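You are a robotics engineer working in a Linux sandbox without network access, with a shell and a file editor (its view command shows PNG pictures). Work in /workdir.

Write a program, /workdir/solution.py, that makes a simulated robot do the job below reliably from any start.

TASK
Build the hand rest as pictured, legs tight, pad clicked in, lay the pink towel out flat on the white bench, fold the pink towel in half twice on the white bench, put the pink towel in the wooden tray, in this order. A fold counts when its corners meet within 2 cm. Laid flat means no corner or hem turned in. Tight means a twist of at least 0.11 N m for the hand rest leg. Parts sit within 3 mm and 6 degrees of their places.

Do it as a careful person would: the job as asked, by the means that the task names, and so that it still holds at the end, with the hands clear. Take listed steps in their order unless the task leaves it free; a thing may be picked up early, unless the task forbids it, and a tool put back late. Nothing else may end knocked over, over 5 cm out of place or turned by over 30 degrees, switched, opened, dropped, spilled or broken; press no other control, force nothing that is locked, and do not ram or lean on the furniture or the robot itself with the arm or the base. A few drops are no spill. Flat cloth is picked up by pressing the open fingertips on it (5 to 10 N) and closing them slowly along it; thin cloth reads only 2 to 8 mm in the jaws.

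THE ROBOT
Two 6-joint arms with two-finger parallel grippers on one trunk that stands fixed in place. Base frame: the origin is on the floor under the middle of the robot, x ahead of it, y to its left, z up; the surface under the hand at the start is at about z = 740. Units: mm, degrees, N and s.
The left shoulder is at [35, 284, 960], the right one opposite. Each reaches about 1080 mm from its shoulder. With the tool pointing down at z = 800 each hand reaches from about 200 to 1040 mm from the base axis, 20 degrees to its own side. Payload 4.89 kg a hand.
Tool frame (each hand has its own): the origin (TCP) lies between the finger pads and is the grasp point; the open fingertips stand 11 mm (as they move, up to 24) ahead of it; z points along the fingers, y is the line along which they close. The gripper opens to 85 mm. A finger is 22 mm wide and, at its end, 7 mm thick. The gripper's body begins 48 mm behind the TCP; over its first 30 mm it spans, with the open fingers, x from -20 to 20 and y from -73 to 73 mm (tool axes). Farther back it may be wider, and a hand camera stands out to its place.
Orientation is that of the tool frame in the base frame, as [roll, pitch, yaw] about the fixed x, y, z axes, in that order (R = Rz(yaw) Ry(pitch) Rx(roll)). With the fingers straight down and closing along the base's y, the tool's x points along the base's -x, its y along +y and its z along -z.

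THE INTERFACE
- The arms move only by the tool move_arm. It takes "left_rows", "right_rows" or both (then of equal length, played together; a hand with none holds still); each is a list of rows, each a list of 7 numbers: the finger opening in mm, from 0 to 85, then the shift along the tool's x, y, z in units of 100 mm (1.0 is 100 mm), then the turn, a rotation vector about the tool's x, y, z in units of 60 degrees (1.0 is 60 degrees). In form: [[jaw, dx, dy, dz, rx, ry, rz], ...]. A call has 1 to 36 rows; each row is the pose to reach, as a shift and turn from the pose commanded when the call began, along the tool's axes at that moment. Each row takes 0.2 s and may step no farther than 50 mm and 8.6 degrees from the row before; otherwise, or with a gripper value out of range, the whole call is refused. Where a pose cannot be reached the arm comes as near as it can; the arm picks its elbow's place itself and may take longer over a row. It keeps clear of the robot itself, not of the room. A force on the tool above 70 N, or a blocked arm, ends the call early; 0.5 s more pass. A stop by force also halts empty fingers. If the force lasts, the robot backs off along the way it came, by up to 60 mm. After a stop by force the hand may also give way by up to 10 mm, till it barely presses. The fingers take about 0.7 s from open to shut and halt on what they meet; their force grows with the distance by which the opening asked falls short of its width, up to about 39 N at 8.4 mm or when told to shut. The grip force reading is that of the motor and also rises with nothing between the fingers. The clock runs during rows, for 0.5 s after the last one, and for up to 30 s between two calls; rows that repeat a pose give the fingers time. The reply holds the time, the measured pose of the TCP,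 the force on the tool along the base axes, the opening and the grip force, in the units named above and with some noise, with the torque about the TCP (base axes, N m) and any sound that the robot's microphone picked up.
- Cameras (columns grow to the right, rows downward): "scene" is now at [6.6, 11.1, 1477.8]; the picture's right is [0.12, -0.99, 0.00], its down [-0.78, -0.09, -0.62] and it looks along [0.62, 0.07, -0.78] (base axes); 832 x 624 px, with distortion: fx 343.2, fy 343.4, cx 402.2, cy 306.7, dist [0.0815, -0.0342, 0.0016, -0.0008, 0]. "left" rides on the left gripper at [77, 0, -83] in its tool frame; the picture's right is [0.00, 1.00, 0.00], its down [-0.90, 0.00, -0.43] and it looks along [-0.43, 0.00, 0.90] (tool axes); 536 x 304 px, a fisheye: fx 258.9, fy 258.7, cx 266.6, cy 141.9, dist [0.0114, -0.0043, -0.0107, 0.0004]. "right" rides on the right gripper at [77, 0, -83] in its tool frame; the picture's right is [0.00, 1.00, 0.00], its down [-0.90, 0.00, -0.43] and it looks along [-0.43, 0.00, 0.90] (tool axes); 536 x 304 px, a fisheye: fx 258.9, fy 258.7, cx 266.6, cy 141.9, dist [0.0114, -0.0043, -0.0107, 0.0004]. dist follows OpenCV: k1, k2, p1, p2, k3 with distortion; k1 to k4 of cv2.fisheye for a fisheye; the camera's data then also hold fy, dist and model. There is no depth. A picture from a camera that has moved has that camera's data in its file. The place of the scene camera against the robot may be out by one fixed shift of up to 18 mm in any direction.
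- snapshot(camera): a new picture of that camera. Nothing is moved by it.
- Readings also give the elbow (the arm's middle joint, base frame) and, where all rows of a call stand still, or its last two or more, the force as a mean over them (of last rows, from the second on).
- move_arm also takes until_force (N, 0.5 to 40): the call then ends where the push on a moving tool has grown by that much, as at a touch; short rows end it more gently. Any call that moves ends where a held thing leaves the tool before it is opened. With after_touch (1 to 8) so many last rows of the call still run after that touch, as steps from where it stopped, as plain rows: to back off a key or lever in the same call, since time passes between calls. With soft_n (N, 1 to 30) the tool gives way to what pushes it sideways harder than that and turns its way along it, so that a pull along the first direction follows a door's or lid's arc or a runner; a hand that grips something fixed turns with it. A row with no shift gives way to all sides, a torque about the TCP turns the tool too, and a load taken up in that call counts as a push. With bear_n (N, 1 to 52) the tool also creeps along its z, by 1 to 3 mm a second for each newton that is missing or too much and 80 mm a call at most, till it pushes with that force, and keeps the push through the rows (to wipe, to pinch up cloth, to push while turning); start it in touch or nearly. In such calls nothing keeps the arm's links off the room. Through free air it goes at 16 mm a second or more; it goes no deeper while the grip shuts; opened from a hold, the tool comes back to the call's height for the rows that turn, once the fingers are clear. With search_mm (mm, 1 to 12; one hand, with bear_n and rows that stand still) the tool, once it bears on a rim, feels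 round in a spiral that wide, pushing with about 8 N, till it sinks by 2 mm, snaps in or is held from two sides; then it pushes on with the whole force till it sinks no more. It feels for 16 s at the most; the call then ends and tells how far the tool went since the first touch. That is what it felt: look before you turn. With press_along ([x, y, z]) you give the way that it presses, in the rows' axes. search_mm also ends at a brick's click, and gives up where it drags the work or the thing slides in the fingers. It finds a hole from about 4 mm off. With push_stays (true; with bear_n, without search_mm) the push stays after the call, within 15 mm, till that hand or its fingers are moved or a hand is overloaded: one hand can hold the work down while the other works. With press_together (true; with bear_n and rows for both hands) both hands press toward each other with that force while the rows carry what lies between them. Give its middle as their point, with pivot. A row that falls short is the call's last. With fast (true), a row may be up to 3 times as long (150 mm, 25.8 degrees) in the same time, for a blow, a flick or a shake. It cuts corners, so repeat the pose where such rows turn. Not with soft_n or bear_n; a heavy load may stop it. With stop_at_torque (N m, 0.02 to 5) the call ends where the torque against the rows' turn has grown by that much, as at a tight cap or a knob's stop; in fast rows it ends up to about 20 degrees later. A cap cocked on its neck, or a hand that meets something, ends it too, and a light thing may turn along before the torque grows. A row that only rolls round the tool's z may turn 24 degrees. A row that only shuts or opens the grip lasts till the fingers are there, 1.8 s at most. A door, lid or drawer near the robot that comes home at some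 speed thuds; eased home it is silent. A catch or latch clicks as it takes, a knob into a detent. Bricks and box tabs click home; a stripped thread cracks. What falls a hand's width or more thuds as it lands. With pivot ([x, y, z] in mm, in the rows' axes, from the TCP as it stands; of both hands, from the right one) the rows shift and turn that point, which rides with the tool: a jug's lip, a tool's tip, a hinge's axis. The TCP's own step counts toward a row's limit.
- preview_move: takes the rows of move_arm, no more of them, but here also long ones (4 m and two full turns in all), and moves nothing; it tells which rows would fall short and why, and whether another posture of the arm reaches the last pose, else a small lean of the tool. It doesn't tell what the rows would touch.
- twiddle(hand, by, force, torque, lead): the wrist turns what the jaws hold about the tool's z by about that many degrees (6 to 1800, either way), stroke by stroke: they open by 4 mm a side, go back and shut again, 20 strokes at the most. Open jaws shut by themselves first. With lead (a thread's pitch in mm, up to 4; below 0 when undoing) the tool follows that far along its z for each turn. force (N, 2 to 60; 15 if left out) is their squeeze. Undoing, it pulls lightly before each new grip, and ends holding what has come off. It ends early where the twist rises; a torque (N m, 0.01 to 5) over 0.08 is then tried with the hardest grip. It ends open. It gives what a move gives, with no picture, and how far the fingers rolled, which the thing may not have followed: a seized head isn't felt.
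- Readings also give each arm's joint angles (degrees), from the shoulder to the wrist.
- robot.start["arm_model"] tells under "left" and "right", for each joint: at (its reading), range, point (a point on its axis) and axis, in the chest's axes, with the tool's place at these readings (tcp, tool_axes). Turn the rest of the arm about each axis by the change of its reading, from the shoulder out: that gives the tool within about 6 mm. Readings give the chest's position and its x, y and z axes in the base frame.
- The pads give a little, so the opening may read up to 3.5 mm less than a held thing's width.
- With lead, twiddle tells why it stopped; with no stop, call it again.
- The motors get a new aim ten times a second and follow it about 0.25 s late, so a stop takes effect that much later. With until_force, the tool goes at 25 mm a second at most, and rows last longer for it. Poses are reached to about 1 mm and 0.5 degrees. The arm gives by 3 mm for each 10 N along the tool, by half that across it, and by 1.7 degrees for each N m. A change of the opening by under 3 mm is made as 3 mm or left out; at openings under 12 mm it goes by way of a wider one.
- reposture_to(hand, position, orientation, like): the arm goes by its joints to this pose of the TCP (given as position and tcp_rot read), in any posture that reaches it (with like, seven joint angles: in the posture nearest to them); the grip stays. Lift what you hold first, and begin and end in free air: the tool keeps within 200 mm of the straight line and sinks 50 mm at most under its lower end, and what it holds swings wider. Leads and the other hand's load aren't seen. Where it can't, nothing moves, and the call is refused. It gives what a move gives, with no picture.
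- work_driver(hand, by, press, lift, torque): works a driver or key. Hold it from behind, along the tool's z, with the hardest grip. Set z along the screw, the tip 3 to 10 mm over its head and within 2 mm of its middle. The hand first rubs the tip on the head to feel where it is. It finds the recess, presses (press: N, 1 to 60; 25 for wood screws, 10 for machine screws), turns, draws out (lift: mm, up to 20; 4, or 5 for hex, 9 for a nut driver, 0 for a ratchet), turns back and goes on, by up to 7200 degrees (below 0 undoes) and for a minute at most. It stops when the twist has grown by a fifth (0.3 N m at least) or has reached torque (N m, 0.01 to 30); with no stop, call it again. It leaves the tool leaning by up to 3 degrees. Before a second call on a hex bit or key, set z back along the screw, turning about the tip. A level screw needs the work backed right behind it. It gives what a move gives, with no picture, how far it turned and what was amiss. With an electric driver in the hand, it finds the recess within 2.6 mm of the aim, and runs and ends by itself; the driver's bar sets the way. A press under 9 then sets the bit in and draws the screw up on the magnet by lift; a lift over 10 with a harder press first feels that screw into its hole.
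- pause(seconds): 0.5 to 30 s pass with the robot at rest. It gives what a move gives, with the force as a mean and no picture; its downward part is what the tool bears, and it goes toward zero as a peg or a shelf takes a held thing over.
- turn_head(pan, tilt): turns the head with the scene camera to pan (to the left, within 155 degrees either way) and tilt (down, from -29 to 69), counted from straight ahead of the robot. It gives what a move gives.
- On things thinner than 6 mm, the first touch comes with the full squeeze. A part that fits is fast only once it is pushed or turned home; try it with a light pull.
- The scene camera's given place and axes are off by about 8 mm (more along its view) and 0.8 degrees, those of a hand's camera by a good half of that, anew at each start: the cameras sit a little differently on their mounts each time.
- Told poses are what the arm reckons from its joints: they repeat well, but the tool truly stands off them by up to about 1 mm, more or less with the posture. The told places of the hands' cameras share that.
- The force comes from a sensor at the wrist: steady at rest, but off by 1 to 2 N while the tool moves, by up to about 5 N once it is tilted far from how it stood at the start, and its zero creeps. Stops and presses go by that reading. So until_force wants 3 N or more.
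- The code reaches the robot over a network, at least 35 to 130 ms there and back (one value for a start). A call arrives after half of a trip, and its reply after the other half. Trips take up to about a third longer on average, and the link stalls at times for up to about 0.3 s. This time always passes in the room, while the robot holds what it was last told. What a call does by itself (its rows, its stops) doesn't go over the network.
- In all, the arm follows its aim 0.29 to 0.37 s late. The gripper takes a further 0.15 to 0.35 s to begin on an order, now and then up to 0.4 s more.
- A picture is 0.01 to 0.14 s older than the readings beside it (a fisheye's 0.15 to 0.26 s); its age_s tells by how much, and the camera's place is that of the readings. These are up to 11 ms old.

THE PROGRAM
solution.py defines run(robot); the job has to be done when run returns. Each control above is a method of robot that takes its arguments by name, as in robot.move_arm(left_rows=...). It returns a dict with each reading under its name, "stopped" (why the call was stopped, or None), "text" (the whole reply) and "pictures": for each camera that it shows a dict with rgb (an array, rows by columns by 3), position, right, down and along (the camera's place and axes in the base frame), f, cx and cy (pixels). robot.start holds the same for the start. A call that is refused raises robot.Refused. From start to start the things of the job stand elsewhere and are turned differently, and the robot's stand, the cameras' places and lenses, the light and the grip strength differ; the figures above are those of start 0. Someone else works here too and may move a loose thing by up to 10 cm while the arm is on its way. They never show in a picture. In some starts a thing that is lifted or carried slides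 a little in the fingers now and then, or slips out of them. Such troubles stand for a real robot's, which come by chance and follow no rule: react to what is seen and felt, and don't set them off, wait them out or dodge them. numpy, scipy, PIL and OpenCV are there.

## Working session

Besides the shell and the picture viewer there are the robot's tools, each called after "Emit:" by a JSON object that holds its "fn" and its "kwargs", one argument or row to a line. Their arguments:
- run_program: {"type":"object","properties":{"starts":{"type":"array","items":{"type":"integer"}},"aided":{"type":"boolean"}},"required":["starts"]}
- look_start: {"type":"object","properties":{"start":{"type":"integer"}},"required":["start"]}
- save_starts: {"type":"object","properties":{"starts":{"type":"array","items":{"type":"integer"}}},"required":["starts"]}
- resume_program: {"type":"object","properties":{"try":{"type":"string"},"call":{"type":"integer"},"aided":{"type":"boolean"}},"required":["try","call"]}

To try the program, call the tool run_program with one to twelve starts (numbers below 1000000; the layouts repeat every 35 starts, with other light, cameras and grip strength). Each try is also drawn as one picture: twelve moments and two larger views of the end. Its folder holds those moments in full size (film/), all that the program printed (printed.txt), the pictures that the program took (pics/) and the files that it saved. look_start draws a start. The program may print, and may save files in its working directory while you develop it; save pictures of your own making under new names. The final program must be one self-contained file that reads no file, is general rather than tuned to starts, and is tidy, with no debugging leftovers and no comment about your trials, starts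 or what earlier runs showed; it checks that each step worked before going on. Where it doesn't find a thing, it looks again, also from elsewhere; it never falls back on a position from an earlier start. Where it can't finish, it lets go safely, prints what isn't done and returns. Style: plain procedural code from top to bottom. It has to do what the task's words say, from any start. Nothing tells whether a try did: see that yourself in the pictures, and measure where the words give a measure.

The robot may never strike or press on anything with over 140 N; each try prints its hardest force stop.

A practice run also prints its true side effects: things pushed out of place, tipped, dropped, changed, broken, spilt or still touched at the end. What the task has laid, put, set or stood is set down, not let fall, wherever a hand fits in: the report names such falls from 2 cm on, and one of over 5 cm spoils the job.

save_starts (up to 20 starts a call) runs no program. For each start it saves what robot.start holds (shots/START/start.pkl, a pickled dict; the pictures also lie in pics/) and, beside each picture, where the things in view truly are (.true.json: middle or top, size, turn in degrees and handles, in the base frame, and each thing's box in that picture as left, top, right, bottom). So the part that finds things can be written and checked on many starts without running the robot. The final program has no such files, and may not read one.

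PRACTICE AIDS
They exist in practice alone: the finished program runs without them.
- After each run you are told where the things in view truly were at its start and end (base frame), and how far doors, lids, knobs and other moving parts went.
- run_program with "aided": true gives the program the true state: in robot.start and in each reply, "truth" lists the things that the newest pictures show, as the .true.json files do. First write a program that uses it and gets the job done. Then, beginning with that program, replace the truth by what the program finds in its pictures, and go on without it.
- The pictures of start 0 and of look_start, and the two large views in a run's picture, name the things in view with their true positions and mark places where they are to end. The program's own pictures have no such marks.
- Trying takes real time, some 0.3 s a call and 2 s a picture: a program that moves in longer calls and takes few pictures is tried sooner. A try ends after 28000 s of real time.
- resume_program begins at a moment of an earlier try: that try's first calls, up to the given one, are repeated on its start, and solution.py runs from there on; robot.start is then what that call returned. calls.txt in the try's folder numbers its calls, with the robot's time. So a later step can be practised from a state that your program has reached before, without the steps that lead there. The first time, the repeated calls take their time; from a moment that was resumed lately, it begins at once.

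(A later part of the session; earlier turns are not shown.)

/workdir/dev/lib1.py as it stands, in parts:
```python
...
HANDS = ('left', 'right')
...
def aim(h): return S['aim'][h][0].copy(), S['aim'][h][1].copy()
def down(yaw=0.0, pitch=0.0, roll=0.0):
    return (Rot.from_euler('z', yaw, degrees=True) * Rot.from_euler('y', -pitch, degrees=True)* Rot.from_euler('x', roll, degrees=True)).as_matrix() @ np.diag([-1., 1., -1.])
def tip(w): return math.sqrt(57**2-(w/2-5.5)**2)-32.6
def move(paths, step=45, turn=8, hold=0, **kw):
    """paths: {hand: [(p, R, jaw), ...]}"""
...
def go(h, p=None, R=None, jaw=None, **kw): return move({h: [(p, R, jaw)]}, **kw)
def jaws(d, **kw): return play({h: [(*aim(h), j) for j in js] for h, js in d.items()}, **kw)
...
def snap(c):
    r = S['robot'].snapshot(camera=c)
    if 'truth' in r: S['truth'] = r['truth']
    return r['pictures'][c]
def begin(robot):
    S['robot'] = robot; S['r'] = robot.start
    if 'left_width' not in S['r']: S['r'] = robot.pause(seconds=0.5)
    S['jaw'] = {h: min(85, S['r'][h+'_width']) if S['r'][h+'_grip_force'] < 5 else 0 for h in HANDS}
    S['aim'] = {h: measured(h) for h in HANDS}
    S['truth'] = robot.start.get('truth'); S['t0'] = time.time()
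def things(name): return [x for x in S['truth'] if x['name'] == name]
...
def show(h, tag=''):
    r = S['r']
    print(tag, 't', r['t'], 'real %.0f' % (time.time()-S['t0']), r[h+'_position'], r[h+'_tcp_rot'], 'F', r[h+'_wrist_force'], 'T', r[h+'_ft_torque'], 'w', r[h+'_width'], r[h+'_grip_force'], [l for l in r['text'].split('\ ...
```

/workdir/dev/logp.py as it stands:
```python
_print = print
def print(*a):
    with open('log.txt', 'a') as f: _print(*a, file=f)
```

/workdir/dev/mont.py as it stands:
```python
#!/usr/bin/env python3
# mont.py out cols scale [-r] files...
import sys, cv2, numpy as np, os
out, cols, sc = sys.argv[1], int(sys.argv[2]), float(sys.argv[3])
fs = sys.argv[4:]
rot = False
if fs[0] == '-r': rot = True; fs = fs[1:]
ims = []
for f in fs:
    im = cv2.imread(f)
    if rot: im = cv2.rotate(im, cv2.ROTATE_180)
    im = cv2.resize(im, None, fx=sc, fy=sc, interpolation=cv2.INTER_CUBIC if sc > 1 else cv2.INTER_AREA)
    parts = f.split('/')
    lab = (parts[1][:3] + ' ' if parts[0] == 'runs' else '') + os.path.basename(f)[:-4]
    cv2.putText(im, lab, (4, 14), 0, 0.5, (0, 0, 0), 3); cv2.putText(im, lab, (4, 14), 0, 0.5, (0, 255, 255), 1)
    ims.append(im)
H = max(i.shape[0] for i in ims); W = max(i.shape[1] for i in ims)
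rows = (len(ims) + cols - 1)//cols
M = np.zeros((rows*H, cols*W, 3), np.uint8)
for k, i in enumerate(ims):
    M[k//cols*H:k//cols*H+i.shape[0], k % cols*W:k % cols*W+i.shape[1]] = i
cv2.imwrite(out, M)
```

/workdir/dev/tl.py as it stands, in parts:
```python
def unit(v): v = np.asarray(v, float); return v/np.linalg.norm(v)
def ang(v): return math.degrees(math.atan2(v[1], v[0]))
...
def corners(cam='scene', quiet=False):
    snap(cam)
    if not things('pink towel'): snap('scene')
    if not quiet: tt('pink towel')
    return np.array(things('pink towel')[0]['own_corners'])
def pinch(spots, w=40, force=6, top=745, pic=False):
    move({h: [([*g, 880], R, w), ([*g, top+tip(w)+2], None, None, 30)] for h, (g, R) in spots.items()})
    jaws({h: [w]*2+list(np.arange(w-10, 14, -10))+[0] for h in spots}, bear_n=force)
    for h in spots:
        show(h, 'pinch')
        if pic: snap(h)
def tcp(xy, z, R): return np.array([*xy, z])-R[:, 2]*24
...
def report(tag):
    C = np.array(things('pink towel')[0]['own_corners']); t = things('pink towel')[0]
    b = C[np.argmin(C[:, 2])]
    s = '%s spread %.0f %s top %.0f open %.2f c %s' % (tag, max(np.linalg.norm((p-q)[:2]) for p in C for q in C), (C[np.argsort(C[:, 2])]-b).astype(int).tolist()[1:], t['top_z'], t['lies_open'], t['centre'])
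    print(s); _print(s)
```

View /workdir/w/a.png

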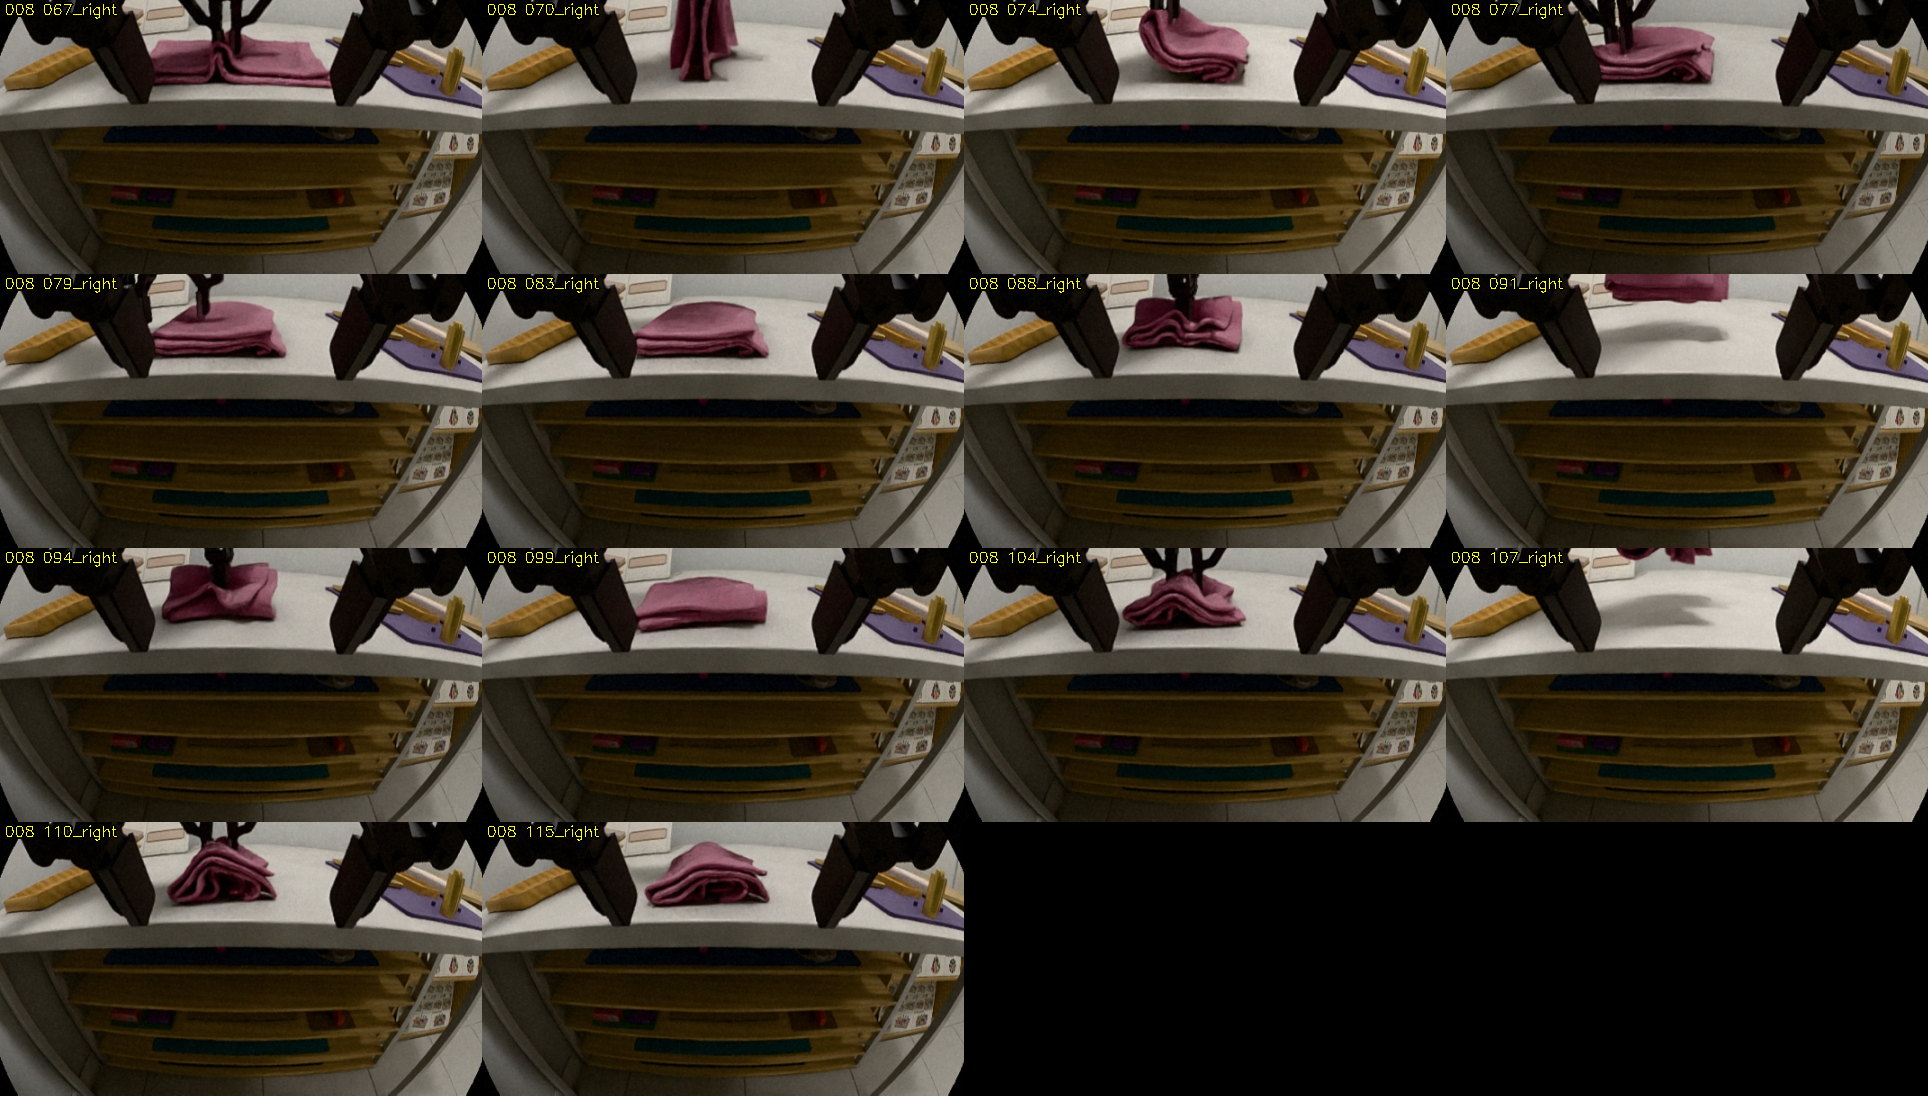

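```bash
cd /workdir; cat > dev/e6.py <<'E'
def look(c, tag):
    move({'left': [([*aim('left')[0][:2], 880],), ([c[0]+30, c[1], 880], down(0, -15), 85)]})
    C = corners('left'); snap('right'); report(tag); return C
def lay(end, e, R, tilt, z0=740, run_up=170):
    Rt = Rot.from_rotvec(np.array([e[1], -e[0], 0])*-tilt, degrees=True).as_matrix() @ R
    move({'left': [(tcp(end-e*run_up, z0+165, Rt), Rt, None, 25)]}, hold=2); corners('left'); snap('right')
    move({'left': [(tcp(end-e*(run_up-60), z0+115, Rt), None, None, 15)]}); corners('left'); snap('right')
    move({'left': [(tcp(end-e*50, z0+75, Rt), None, None, 15), (tcp(end, z0+16, Rt), None, None, 15)]}); corners('left'); snap('right'); show('left', 'laid')
    p = aim('left')[0]
    move({'left': [(p+[0, 0, 4], None, 35)]}); snap('right')
    go('left', p-Rt[:, 2]*50+[0, 0, 4], step=15)
def run(robot):
    begin(robot)
    C = corners('left'); m = np.array(things('pink towel')[0]['centre'][:2])
    o = np.argsort(-C[:, 1]); e = unit((C[o[:2]].mean(0)-C[o[2:]].mean(0))[:2]); n = np.array([e[1], -e[0]])
    mid = C[:, :2].mean(0)+n*65
    go('right', [m[0]-225, m[1]+20, 900], down(0, 25), 85); go('right', [m[0]-225, m[1]+20, 835])
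    R = down(ang(n))
    pinch({'left': (mid, R)}, 50, 7, 750)
    go('left', [*mid, 935], step=20); corners('left'); snap('right')
    lay(mid+e*60, e, R, 35)
    look(mid, 'FOLD2')
    for tilt, w in ((20, 55),):
        m = np.array(things('pink towel')[0]['centre'][:2]); g = m+e*60-n*20
        Rt = Rot.from_rotvec(np.array([e[1], -e[0], 0])*-tilt, degrees=True).as_matrix() @ R
        z = 742+(w/2+7)*math.sin(math.radians(tilt))
        move({'left': [(tcp(g, 830, Rt), Rt, w), (np.array([*g, z])-Rt[:, 2]*tip(w), None, None, 25)]}); snap('right'); show('left', 'at')
        jaws({'left': [w]*2+list(np.arange(w-10, 14, -10))+[0]}, bear_n=6); snap('right'); show('left', 'spine'); corners('left')
        go('left', tcp(g-e*60, 910, Rt), step=20)
        lay(g, e, R, 25)
        look(m, 'CARRY')
E
cd dev; cat lib1.py logp.py tl.py e6.py > ../solution.py
```

```text
(no output)
```

Emit:
{"fn": "resume_program", "kwargs": {
  "try": "007_start20",
  "call": 44,
  "aided": true
}}

```text
start 20: the program ran to its end; ended at 133 s after 44 calls; force stops 0; side effects: none; picture: runs/009_start20/film.png
truly, at the start (base frame, mm): hand rest deck middle [645.0, -347.0, 754.0], turned 0.0 degrees; hand rest leg middle [448.0, -301.0, 780.0], turned -171.0 degrees; hand rest leg middle [478.0, -346.0, 780.0], turned -113.0 degrees; wrist pad middle [645.0, -435.0, 762.0], turned 0.0 degrees; pink towel middle [581.0, 39.0, 767.0], its own corners [[504.0, 139.0, 743.0], [637.0, 57.0, 743.0], [499.0, -46.0, 745.0], [621.0, 131.0, 743.0]], 21% lying open; white bench top [795.0, -10.0, 740.0], turned 90.0 degrees; wooden tray top [626.0, 356.0, 746.0], turned -103.0 degrees; purple work board middle [600.0, -345.0, 747.0], turned -90.0 degrees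; hand rest base middle [645.0, -253.0, 756.0], turned 0.0 degrees; wooden tray middle [626.0, 356.0, 754.0], turned -103.0 degrees
truly, at the end (base frame, mm): hand rest deck middle [645.0, -347.0, 754.0], turned 0.0 degrees; hand rest leg middle [448.0, -301.0, 780.0], turned -171.0 degrees; hand rest leg middle [478.0, -346.0, 780.0], turned -113.0 degrees; wrist pad middle [645.0, -435.0, 762.0], turned 0.0 degrees; pink towel middle [508.0, 22.0, 756.0], its own corners [[413.0, -27.0, 743.0], [457.0, -14.0, 742.0], [406.0, -8.0, 760.0], [409.0, -32.0, 749.0]], 25% lying open; white bench top [795.0, -10.0, 740.0], turned 90.0 degrees; wooden tray top [626.0, 356.0, 746.0], turned -103.0 degrees; hand rest base middle [645.0, -253.0, 756.0], turned 0.0 degrees; wooden tray middle [626.0, 356.0, 754.0], turned -103.0 degrees; purple work board middle [600.0, -345.0, 747.0], turned -90.0 degrees
FOLD2 spread 48 [[-32, -22, 1], [-36, -32, 7], [-41, -8, 21]] top 777 open 0.26 c [511.0, 9.0, 755.0]
CARRY spread 51 [[-44, -13, 1], [-48, -18, 7], [-51, 6, 18]] top 779 open 0.25 c [508.0, 22.0, 756.0]
```

```bash
cd /workdir; d=$(ls -d runs/009*); cut -c1-200 $d/log.txt; python3 dev/mont.py w/a.png 4 0.9 -r $(ls $d/pics/*_right.png)
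```

```text
   TRUE pink towel [522.0, 5.0, 746.0]    [[435.0, 146.0, 745.0], [443.0, 147.0, 757.0], [430.0, -126.0, 757.0], [425.0, -131.0, 743.0]] 0.52 759.0 {}
pinch t 95.6 real 24 [498.9, 5.9, 771.3] [180.0, 0.1, 177.6] F [0.6, -1.1, 7.6] T [-0.06, -0.09, 0.0] w 8.5 35.3 []
   TRUE pink towel [509.0, 7.0, 845.0]    [[426.0, 17.0, 781.0], [452.0, 42.0, 788.0], [431.0, -25.0, 804.0], [425.0, -2.0, 782.0]] 0.1 926.0 {}
   TRUE pink towel [504.0, -108.0, 837.0]    [[438.0, -82.0, 767.0], [467.0, -77.0, 771.0], [417.0, -112.0, 806.0], [428.0, -97.0, 772.0]] 0.12 918.0 {}
   TRUE pink towel [510.0, -59.0, 793.0]    [[430.0, -58.0, 743.0], [467.0, -47.0, 743.0], [422.0, -51.0, 761.0], [421.0, -68.0, 743.0]] 0.15 868.0 {}
   TRUE pink towel [511.0, 10.0, 755.0]    [[421.0, -44.0, 743.0], [453.0, -23.0, 742.0], [412.0, -30.0, 763.0], [417.0, -54.0, 749.0]] 0.25 779.0 {}
laid t 105.2 real 127 [500.6, 80.7, 773.1] [-144.8, -0.2, 177.8] F [-1.3, -3.2, 1.9] T [0.1, -0.13, 0.05] w 7.0 32.5 []
   TRUE pink towel [511.0, 9.0, 755.0]    [[420.0, -45.0, 743.0], [452.0, -23.0, 742.0], [411.0, -31.0, 763.0], [416.0, -55.0, 749.0]] 0.26 777.0 {}
FOLD2 spread 48 [[-32, -22, 1], [-36, -32, 7], [-41, -8, 21]] top 777 open 0.26 c [511.0, 9.0, 755.0]
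at t 112.8 real 164 [493.1, 77.1, 769.8] [-160.0, -0.1, 177.5] F [-1.3, -0.9, 1.2] T [0.12, -0.1, 0.02] w 55.1 0.0 []
spine t 117.3 real 188 [493.5, 75.6, 770.9] [-159.6, 0.1, 177.5] F [0.1, -2.6, 9.5] T [-0.11, -0.11, 0.01] w 9.2 35.5 []
   TRUE pink towel [510.0, 23.0, 756.0]    [[417.0, -25.0, 743.0], [450.0, -5.0, 742.0], [408.0, -8.0, 762.0], [412.0, -34.0, 750.0]] 0.24 779.0 {}
   TRUE pink towel [502.0, -102.0, 844.0]    [[426.0, -83.0, 787.0], [467.0, -64.0, 784.0], [408.0, -114.0, 826.0], [422.0, -95.0, 788.0]] 0.12 925.0 {}
   TRUE pink towel [508.0, -51.0, 798.0]    [[431.0, -29.0, 743.0], [469.0, -27.0, 743.0], [413.0, -59.0, 775.0], [424.0, -38.0, 743.0]] 0.14 875.0 {}
   TRUE pink towel [507.0, 23.0, 757.0]    [[414.0, -25.0, 743.0], [458.0, -12.0, 742.0], [409.0, -7.0, 760.0], [411.0, -30.0, 750.0]] 0.23 782.0 {}
laid t 126.9 real 273 [493.1, 80.8, 774.7] [-155.2, -0.1, 177.8] F [-1.0, -1.9, 0.5] T [0.05, -0.12, 0.0] w 8.9 34.0 []
   TRUE pink towel [508.0, 22.0, 756.0]    [[413.0, -27.0, 743.0], [457.0, -14.0, 742.0], [406.0, -8.0, 760.0], [409.0, -32.0, 749.0]] 0.25 779.0 {}
CARRY spread 51 [[-44, -13, 1], [-48, -18, 7], [-51, 6, 18]] top 779 open 0.25 c [508.0, 22.0, 756.0]
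```

View /workdir/w/a.png

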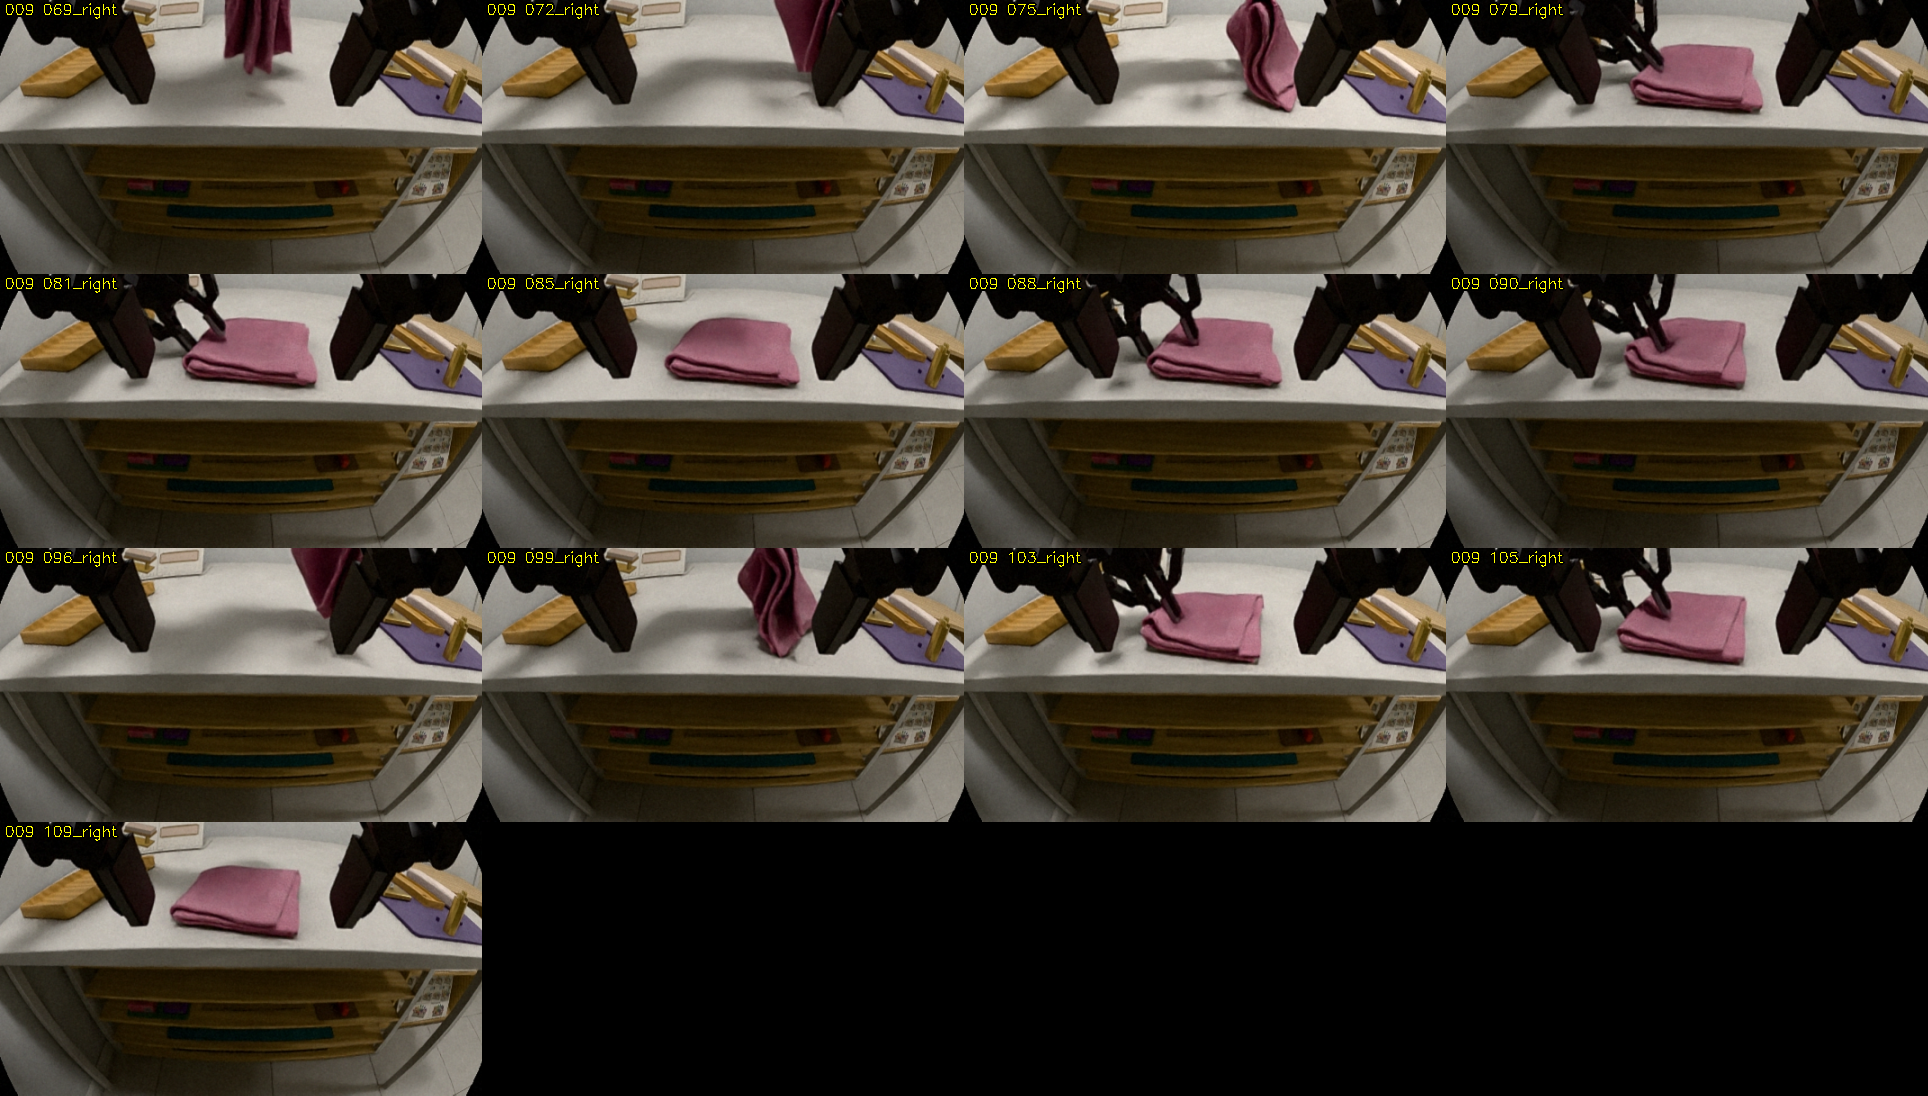

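```bash
cd /workdir; sed -n 24,34p runs/007_start20/calls.txt | tr '\n' ';'; cat > dev/e6.py <<'E'
def look(c, tag, z=900):
    move({'left': [([*aim('left')[0][:2], 880],), ([c[0]+30, c[1], z], down(0, -15), 85)]})
    C = corners('left'); snap('right'); report(tag); return C
def tilted(R, e, tilt): return Rot.from_rotvec(np.array([e[1], -e[0], 0])*-tilt, degrees=True).as_matrix() @ R
def lay(ends, e, tilt, L, z0=740, drag=30, obs='right'):
    Rt = {h: tilted(R, e, tilt) for h, (g, R) in ends.items()}
    def path(*pts): return {h: [(tcp(ends[h][0]-e*b, z0+z, Rt[h]), Rt[h], None, s) for b, z, s in pts] for h in ends}
    move(path((L+drag, L+25, 25)), hold=2); corners('left'); snap(obs)
    move(path((L+drag-60, L-25, 15))); corners('left'); snap(obs)
    move(path((50, 75, 15), (0, 15, 15))); corners('left'); snap(obs); show('left', 'laid')
    P = {h: aim(h)[0] for h in ends}
    move({h: [(P[h]+[0, 0, 4], None, 30)] for h in ends}, hold=2)
    move({h: [(P[h]-Rt[h][:, 2]*50+[0, 0, 4], None, None, 15), (P[h]-Rt[h][:, 2]*50+[0, 0, 100],)] for h in ends})
def run(robot):
    begin(robot)
    C = corners('left')[:, :2]
    o = np.argsort(C[:, 0]); a, b = C[o[:2]].mean(0), C[o[2:]].mean(0); n = unit(b-a); e = np.array([-n[1], n[0]])
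    R = down(ang(n))
    G = {'left': (b-n*20, R), 'right': (a+n*20, R)}
    go('left', [*G['left'][0], 900], R)
    pinch(G, 40, 6)
    move({h: [([*G[h][0], 930], None, None, 20)] for h in HANDS}); show('left', 'up'); show('right', 'up')
    lay({h: (G[h][0]+e*60, R) for h in HANDS}, e, 30, 140, obs='scene')
    m = (a+b)/2
    go('right', [m[0]-20, m[1]-240, 950], down(90, 22), 85); go('right', [m[0]-20, m[1]-240, 850])
    C = look(m, 'FOLD1', 1000)[:, :2]
    a, b = C[o[:2]].mean(0), C[o[2:]].mean(0); n = unit(b-a); e = np.array([-n[1], n[0]])
    mid = (a+b)/2+e*62; R = down(ang(-e))
    pinch({'left': (mid, R)}, 50, 7, 750); snap('right')
    go('left', [*mid, 975], step=20); corners('left'); snap('right')
    lay({'left': (mid-n*90, R)}, -n, 30, 184)
    look(mid, 'FOLD2')
    for tilt, w in ((20, 55),):
        m = np.array(things('pink towel')[0]['centre'][:2]); g = m-n*80-e*5
        Rt = tilted(R, -n, tilt)
        z = 742+(w/2+7)*math.sin(math.radians(tilt))
        move({'left': [(tcp(g, 850, Rt), Rt, w), (np.array([*g, z])-Rt[:, 2]*tip(w), None, None, 25)]}); snap('right'); show('left', 'at')
        jaws({'left': [w]*2+list(np.arange(w-10, 14, -10))+[0]}, bear_n=6); snap('right'); show('left', 'spine'); corners('left')
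        go('left', tcp(g+n*80, 950, Rt), step=20)
        lay({'left': (g, R)}, -n, 20, 184)
        look(m, 'CARRY')
E
cd dev; cat lib1.py logp.py tl.py e6.py > ../solution.py
```

```text
24 53.6 s snapshot;25 59.4 s move_arm;26 60.9 s move_arm;27 64.8 s move_arm;28 64.8 s snapshot;29 64.9 s snapshot;30 68.8 s move_arm;31 75.9 s move_arm;32 75.9 s snapshot;33 76.0 s snapshot;34 78.7 s move_arm;
```

Emit:
{"fn": "resume_program", "kwargs": {
  "try": "007_start20",
  "call": 29,
  "aided": true
}}

```text
start 20: the program ran to its end; ended at 146 s after 61 calls; force stops 0; side effects: none; picture: runs/010_start20/film.png
truly, at the start (base frame, mm): hand rest deck middle [645.0, -347.0, 754.0], turned 0.0 degrees; hand rest leg middle [448.0, -301.0, 780.0], turned -171.0 degrees; hand rest leg middle [478.0, -346.0, 780.0], turned -113.0 degrees; wrist pad middle [645.0, -435.0, 762.0], turned 0.0 degrees; pink towel middle [581.0, 39.0, 767.0], its own corners [[504.0, 139.0, 743.0], [637.0, 57.0, 743.0], [499.0, -46.0, 745.0], [621.0, 131.0, 743.0]], 21% lying open; white bench top [795.0, -10.0, 740.0], turned 90.0 degrees; wooden tray top [626.0, 356.0, 746.0], turned -103.0 degrees; purple work board middle [600.0, -345.0, 747.0], turned -90.0 degrees; hand rest base middle [645.0, -253.0, 756.0], turned 0.0 degrees; wooden tray middle [626.0, 356.0, 754.0], turned -103.0 degrees
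truly, at the end (base frame, mm): hand rest deck middle [645.0, -347.0, 754.0], turned 0.0 degrees; hand rest leg middle [448.0, -301.0, 780.0], turned -171.0 degrees; hand rest leg middle [478.0, -346.0, 780.0], turned -113.0 degrees; wrist pad middle [645.0, -435.0, 762.0], turned 0.0 degrees; pink towel middle [579.0, -3.0, 752.0], its own corners [[669.0, -64.0, 744.0], [674.0, -63.0, 748.0], [660.0, -85.0, 757.0], [656.0, -71.0, 743.0]], 27% lying open; white bench top [795.0, -10.0, 740.0], turned 90.0 degrees; wooden tray top [626.0, 356.0, 746.0], turned -103.0 degrees; hand rest base middle [645.0, -253.0, 756.0], turned 0.0 degrees; purple work board middle [600.0, -345.0, 747.0], turned -90.0 degrees; wooden tray middle [626.0, 356.0, 754.0], turned -103.0 degrees
FOLD1 spread 382 [[376, -22, 0], [381, -28, 5], [4, -6, 6]] top 769 open 0.50 c [610.0, -6.0, 747.0]
FOLD2 spread 27 [[9, -4, 0], [-16, -13, 0], [6, -21, 10]] top 771 open 0.27 c [592.0, -1.0, 752.0]
CARRY spread 26 [[13, 7, 1], [18, 8, 5], [4, -14, 14]] top 769 open 0.27 c [579.0, -3.0, 752.0]
```

```bash
cd /workdir; d=$(ls -d runs/010*); cut -c1-200 $d/log.txt; python3 dev/mont.py w/a.png 4 0.9 -r $(ls $d/pics/*_right.png)
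```

```text
   TRUE pink towel [612.0, -4.0, 743.0]    [[432.0, 145.0, 745.0], [805.0, 120.0, 750.0], [794.0, -150.0, 743.0], [419.0, -132.0, 743.0]] 1.0 751.0 {}
pinch t 73.6 real 34 [780.1, -14.3, 767.4] [-179.8, 0.3, 176.6] F [0.1, 1.1, 6.8] T [-0.08, -0.12, 0.03] w 4.1 34.2 []
pinch t 73.6 real 34 [444.9, 6.1, 766.5] [179.8, 0.3, 176.5] F [0.8, -0.9, 4.5] T [0.04, -0.06, 0.03] w 4.1 34.8 []
up t 76.0 real 52 [779.4, -14.4, 926.3] [-179.9, 0.0, 176.5] F [-0.3, 0.5, -0.6] T [-0.05, -0.03, 0.02] w 4.1 34.4 []
up t 76.0 real 52 [446.1, 4.7, 928.1] [179.8, 0.2, 176.6] F [-0.1, 0.2, -0.3] T [-0.01, -0.04, 0.01] w 3.7 34.7 []
   TRUE pink towel [604.0, -122.0, 837.0]    [[417.0, -111.0, 778.0], [787.0, -134.0, 776.0], [789.0, -172.0, 786.0], [418.0, -134.0, 783.0]] 0.18 915.0 {}
   TRUE pink towel [607.0, -62.0, 790.0]    [[416.0, -74.0, 743.0], [790.0, -99.0, 743.0], [795.0, -109.0, 745.0], [420.0, -82.0, 744.0]] 0.23 865.0 {}
   TRUE pink towel [610.0, -6.0, 746.0]    [[416.0, -52.0, 743.0], [792.0, -73.0, 743.0], [797.0, -79.0, 748.0], [420.0, -58.0, 748.0]] 0.5 764.0 {}
laid t 83.0 real 144 [783.2, 58.2, 772.5] [-150.1, -0.1, 176.7] F [-1.0, -1.7, -0.2] T [0.14, -0.12, 0.04] w 4.1 35.4 []
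   TRUE pink towel [610.0, -6.0, 747.0]    [[416.0, -51.0, 743.0], [792.0, -73.0, 743.0], [797.0, -79.0, 748.0], [420.0, -57.0, 749.0]] 0.5 769.0 {}
FOLD1 spread 382 [[376, -22, 0], [381, -28, 5], [4, -6, 6]] top 769 open 0.50 c [610.0, -6.0, 747.0]
pinch t 101.0 real 200 [609.8, -3.5, 770.9] [-179.7, -0.3, 86.8] F [-0.4, 1.4, 8.3] T [0.02, 0.04, 0.02] w 8.5 33.5 []
   TRUE pink towel [607.0, -3.0, 872.0]    [[599.0, -51.0, 774.0], [606.0, -58.0, 777.0], [622.0, -76.0, 785.0], [577.0, -57.0, 782.0]] 0.07 968.0 {}
   TRUE pink towel [742.0, -11.0, 870.0]    [[728.0, -51.0, 769.0], [734.0, -56.0, 772.0], [734.0, -78.0, 787.0], [713.0, -55.0, 772.0]] 0.09 964.0 {}
   TRUE pink towel [686.0, -7.0, 823.0]    [[686.0, -53.0, 743.0], [696.0, -56.0, 743.0], [709.0, -85.0, 744.0], [673.0, -63.0, 743.0]] 0.11 914.0 {}
   TRUE pink towel [592.0, -2.0, 752.0]    [[678.0, -55.0, 743.0], [687.0, -59.0, 743.0], [684.0, -76.0, 755.0], [662.0, -68.0, 743.0]] 0.26 775.0 {}
laid t 111.8 real 324 [507.2, 2.8, 773.9] [149.4, 0.0, 86.7] F [2.3, -0.9, 3.7] T [0.12, 0.13, 0.06] w 8.5 33.1 []
   TRUE pink towel [592.0, -1.0, 752.0]    [[678.0, -55.0, 743.0], [687.0, -59.0, 743.0], [684.0, -76.0, 753.0], [662.0, -68.0, 743.0]] 0.27 771.0 {}
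FOLD2 spread 27 [[9, -4, 0], [-16, -13, 0], [6, -21, 10]] top 771 open 0.27 c [592.0, -1.0, 752.0]
at t 123.0 real 370 [504.1, -0.4, 770.0] [160.0, 0.1, 86.6] F [0.3, -0.2, 1.8] T [0.03, 0.16, 0.03] w 55.1 0.2 []
spine t 127.5 real 410 [505.5, -1.1, 771.5] [159.7, 0.2, 86.6] F [0.1, -1.8, 9.9] T [0.01, 0.08, -0.02] w 10.4 31.4 []
   TRUE pink towel [579.0, -1.0, 753.0]    [[666.0, -56.0, 743.0], [672.0, -60.0, 744.0], [665.0, -78.0, 758.0], [649.0, -69.0, 743.0]] 0.26 775.0 {}
   TRUE pink towel [729.0, -13.0, 873.0]    [[723.0, -62.0, 778.0], [731.0, -62.0, 779.0], [740.0, -91.0, 798.0], [709.0, -67.0, 777.0]] 0.09 969.0 {}
   TRUE pink towel [670.0, -8.0, 826.0]    [[686.0, -65.0, 743.0], [692.0, -65.0, 742.0], [687.0, -89.0, 752.0], [672.0, -71.0, 743.0]] 0.1 919.0 {}
   TRUE pink towel [580.0, -3.0, 753.0]    [[669.0, -64.0, 744.0], [673.0, -63.0, 748.0], [660.0, -85.0, 759.0], [656.0, -71.0, 743.0]] 0.26 778.0 {}
laid t 138.5 real 527 [503.2, -0.7, 775.4] [159.6, 0.0, 86.6] F [2.2, -0.6, 4.8] T [0.07, -0.02, 0.01] w 9.6 27.7 []
   TRUE pink towel [579.0, -3.0, 752.0]    [[669.0, -64.0, 744.0], [674.0, -63.0, 748.0], [660.0, -85.0, 757.0], [656.0, -71.0, 743.0]] 0.27 769.0 {}
CARRY spread 26 [[13, 7, 1], [18, 8, 5], [4, -14, 14]] top 769 open 0.27 c [579.0, -3.0, 752.0]
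```

View /workdir/w/a.png

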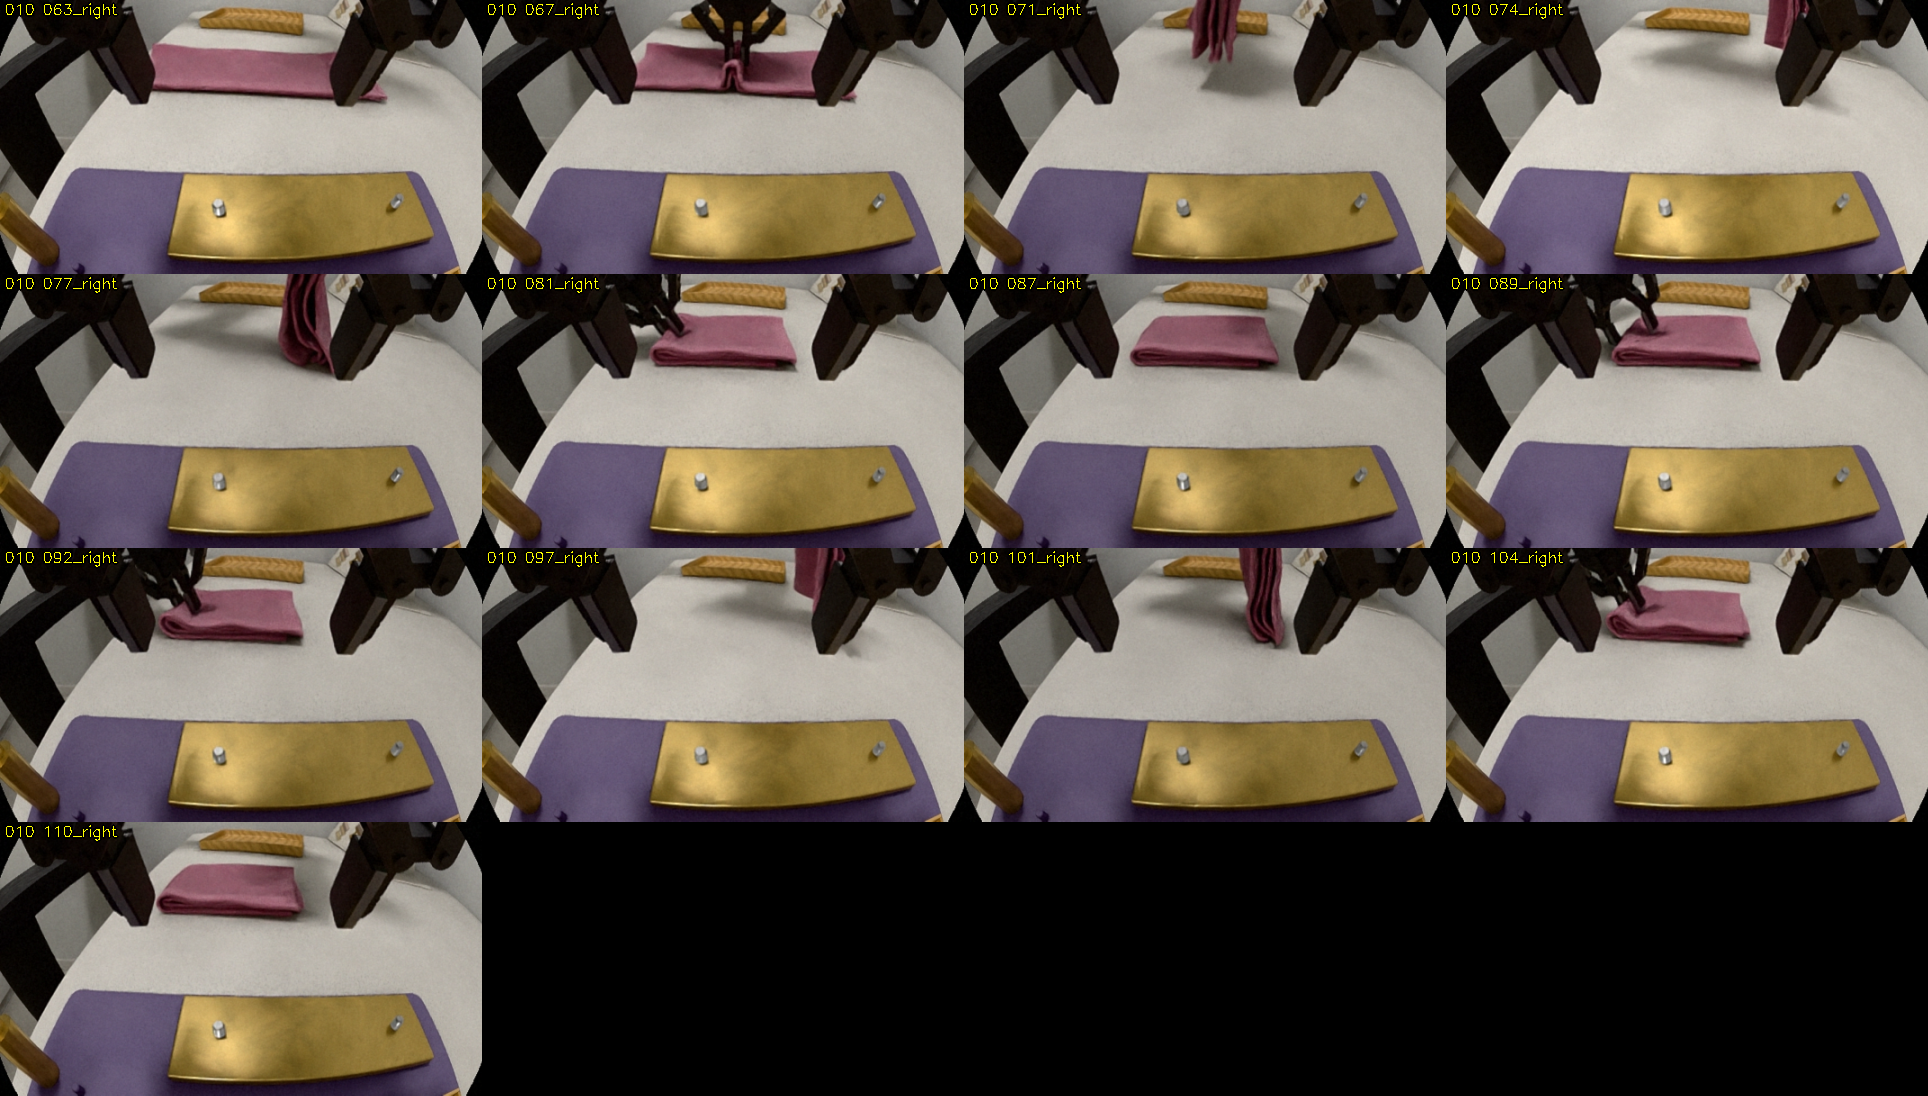

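```bash
cd /workdir; for s in 4 13 11; do echo == $s; grep -E "TRUE|pinch|stretch|OFF" runs/007_start$s/log.txt | sed 's/\.0//g; s/TRUE pink towel//' | cut -c1-150; done; python3 - <<'E'
import cv2, glob, numpy as np
rows=[]
for s in (4,13,11,20):
    fs=sorted(glob.glob(f'runs/007_start{s}/pics/*.png'))[3:12]
    r=[]
    for f in fs:
        im=cv2.imread(f)
        if 'scene' in f:
            if f==fs[4] or f==fs[8]: continue
            im=im[130:560,180:610]; im=cv2.resize(im,(230,230))
        else: im=cv2.resize(cv2.rotate(im,cv2.ROTATE_180)[:,50:-50],(330,230))
        r.append(im)
    rows.append(np.hstack(r))
W=max(r.shape[1] for r in rows)
cv2.imwrite('w/a.png',np.vstack([np.pad(r,((0,0),(0,W-r.shape[1]),(0,0))) for r in rows]))
E
```

```text
== 4
pinch t 8.3 real 33 [369.6, 244.5, 768.4] [-179.8, -0.2, -51.8] F [-0.4, 1.1, 6.1] T [-02, -01, 01] w 4.5 33.9 []
    [308, 72, 1029]    [[346, 71, 1237], [303, 2, 898], [276, 94, 809], [282, 134, 1031]] 09 1254 {}
    [619, 46, 753]    [[851, 71, 805], [577, 92, 743], [396, -40, 743], [686, 190, 743]] 0.48 805 {}
pinch t 28.9 real 171 [415.5, -35.5, 768.5] [-179.8, 0.2, -166.5] F [0.6, -0.5, 6.8] T [-05, -0.17, 01] w 3.9 33.4 []
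stretch t 35.1 real 209 [301, 209, 1029.3] [179.9, -0.1, -179.6] F [1.3, -0.2, -0.4] T [02, 02, 09] w 3.6 33.6 ['right hand out of reach, approached a
    [531, 209, 950]    [[777, 211, 1015], [465, 213, 817], [278, 210, 1008], [603, 219, 817]] 0.19 1015 {}
    [534, 27, 747]    [[771, -41, 754], [466, 157, 745], [290, -24, 762], [609, 172, 743]] 0.57 767 {}
pinch t 50.2 real 317 [465.2, 134.6, 767.3] [179.9, 0, -134] F [-0.4, -0.3, 5.9] T [-01, 08, 01] w 3.1 33.8 []
stretch t 57.5 real 383 [266.7, 252.9, 1157.9] [179.9, -0.1, -90.2] F [0.3, -2.4, -0.4] T [05, 04, -08] w 2.5 33.8 ["stopped in row 4 (right hand): th
stretch t 57.5 real 383 [271.8, 16.4, 1158.3] [179.7, 0.3, -89.8] F [0, 1.3, -0.1] T [0.13, 01, -09] w 3.6 34.3 ["stopped in row 4 (right hand): the f
    [287, 142, 976]    [[319, 235, 773], [267, 269, 1145], [270, -6, 1137], [297, 207, 858]] 0.14 1147 {}
    [518, 137, 747]    [[306, 227, 743], [684, 250, 745], [707, 10, 760], [409, 196, 743]] 0.65 774 {}
== 13
pinch t 8.3 real 22 [368.3, 319, 767.5] [-179.8, 0, -48.8] F [0.4, 0.7, 6.3] T [06, -0.11, -02] w 5.9 19.9 []
    [304, 120, 1027]    [[340, 121, 1237], [318, 192, 906], [300, 165, 805], [382, 100, 1044]] 09 1248 {}
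    [624, 124, 754]    [[847, 119, 805], [605, 154, 743], [400, 177, 743], [659, 54, 760]] 0.42 805 {}
pinch t 31.6 real 209 [420, 175.1, 766.7] [179.8, 0.3, 172.7] F [1, -0.9, 6.8] T [03, -04, 04] w 4.8 34.3 []
stretch t 36.6 real 241 [315.1, 260.3, 1027.8] [-179.7, -0.4, -180] F [1.6, 0.4, -0.5] T [-02, 0.13, -0.1] w 4.4 35.4 ['right hand out of reach, appro
    [536, 253, 951]    [[772, 260, 1015], [465, 266, 807], [295, 259, 1015], [592, 245, 837]] 0.21 1016 {}
    [542, 62, 749]    [[778, -1, 749], [475, 214, 745], [306, 25, 770], [602, 173, 743]] 0.51 776 {}
pinch t 52 real 354 [475.8, 191.5, 767.4] [-179.9, 0, -131.5] F [-0.1, -1.5, 5] T [-07, -03, 06] w 4.4 34.9 []
stretch t 59.3 real 417 [266.2, 304.9, 1158.7] [179.8, -0.2, -90.3] F [-0.2, -2.5, 0.3] T [01, 01, -06] w 3.7 35.2 ["stopped in row 5 (left hand): the
stretch t 59.3 real 417 [264.2, 65.1, 1158.7] [180, 0.3, -90] F [-0.2, 1.8, 0] T [09, -03, -0.1] w 4.4 34.4 ["stopped in row 5 (left hand): the force 
    [282, 192, 994]    [[330, 305, 798], [266, 318, 1145], [266, 46, 1147], [263, 48, 859]] 0.15 1147 {}
    [536, 188, 747]    [[368, 291, 743], [697, 309, 747], [629, 63, 762], [418, 23, 743]] 0.78 778 {}
== 11
pinch t 9.1 real 30 [508.9, 254.5, 766.6] [-179.7, 0, -49.7] F [-0.5, 0.5, 6.2] T [04, -05, -04] w 3.5 33.4 []
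    [400, 62, 1030]    [[444, 72, 1238], [440, 6, 911], [331, 66, 811], [440, 2, 1036]] 0.11 1257 {}
    [727, 55, 755]    [[950, 70, 806], [727, 46, 743], [491, 85, 743], [811, 21, 743]] 0.38 811 {}
pinch t 32.6 real 183 [511.4, 84.3, 768.4] [180, 0.5, 177.9] F [0.5, -0.7, 6] T [-06, -03, -04] w 5.9 17.4 []
stretch t 38.4 real 220 [398.3, 209.6, 1028.9] [179.8, -0.3, 180] F [1.9, -0.4, -1.9] T [06, 06, -05] w 5.1 33.7 []
    [621, 209, 962]    [[876, 211, 1016], [556, 203, 821], [382, 209, 1014], [675, 202, 849]] 0.18 1020 {}
    [616, 10, 748]    [[853, -38, 751], [563, 65, 743], [392, -25, 768], [669, 115, 744]] 0.53 770 {}
pinch t 52.9 real 347 [555.8, 43.9, 769] [-180, 0.2, -152.4] F [-1.1, 0.7, 6.6] T [-0.11, -04, -02] w 4.9 20.2 []
stretch t 60 real 409 [365.4, 241.5, 1159] [179.6, -1.8, -89.9] F [0.1, -11.6, 0] T [-0.38, -02, -05] w 4.9 20.4 ["stopped in row 3 (right hand): the 
stretch t 60 real 409 [369.3, 29.9, 1160.4] [179.6, 1.5, -89] F [0.2, 11.9, -1.1] T [0.32, 05, -04] w 4.1 33.9 ["stopped in row 3 (right hand): the fo
    [377, 209, 1026]    [[373, 291, 852], [355, 241, 1029], [370, 14, 1144], [378, 139, 844]] 0.14 1148 {}
OFF right [-1.5 -8.5  0. ]
    [670, 210, 749]    [[495, 258, 752], [669, 212, 752], [754, 65, 746], [492, 133, 744]] 0.56 776 {}
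```

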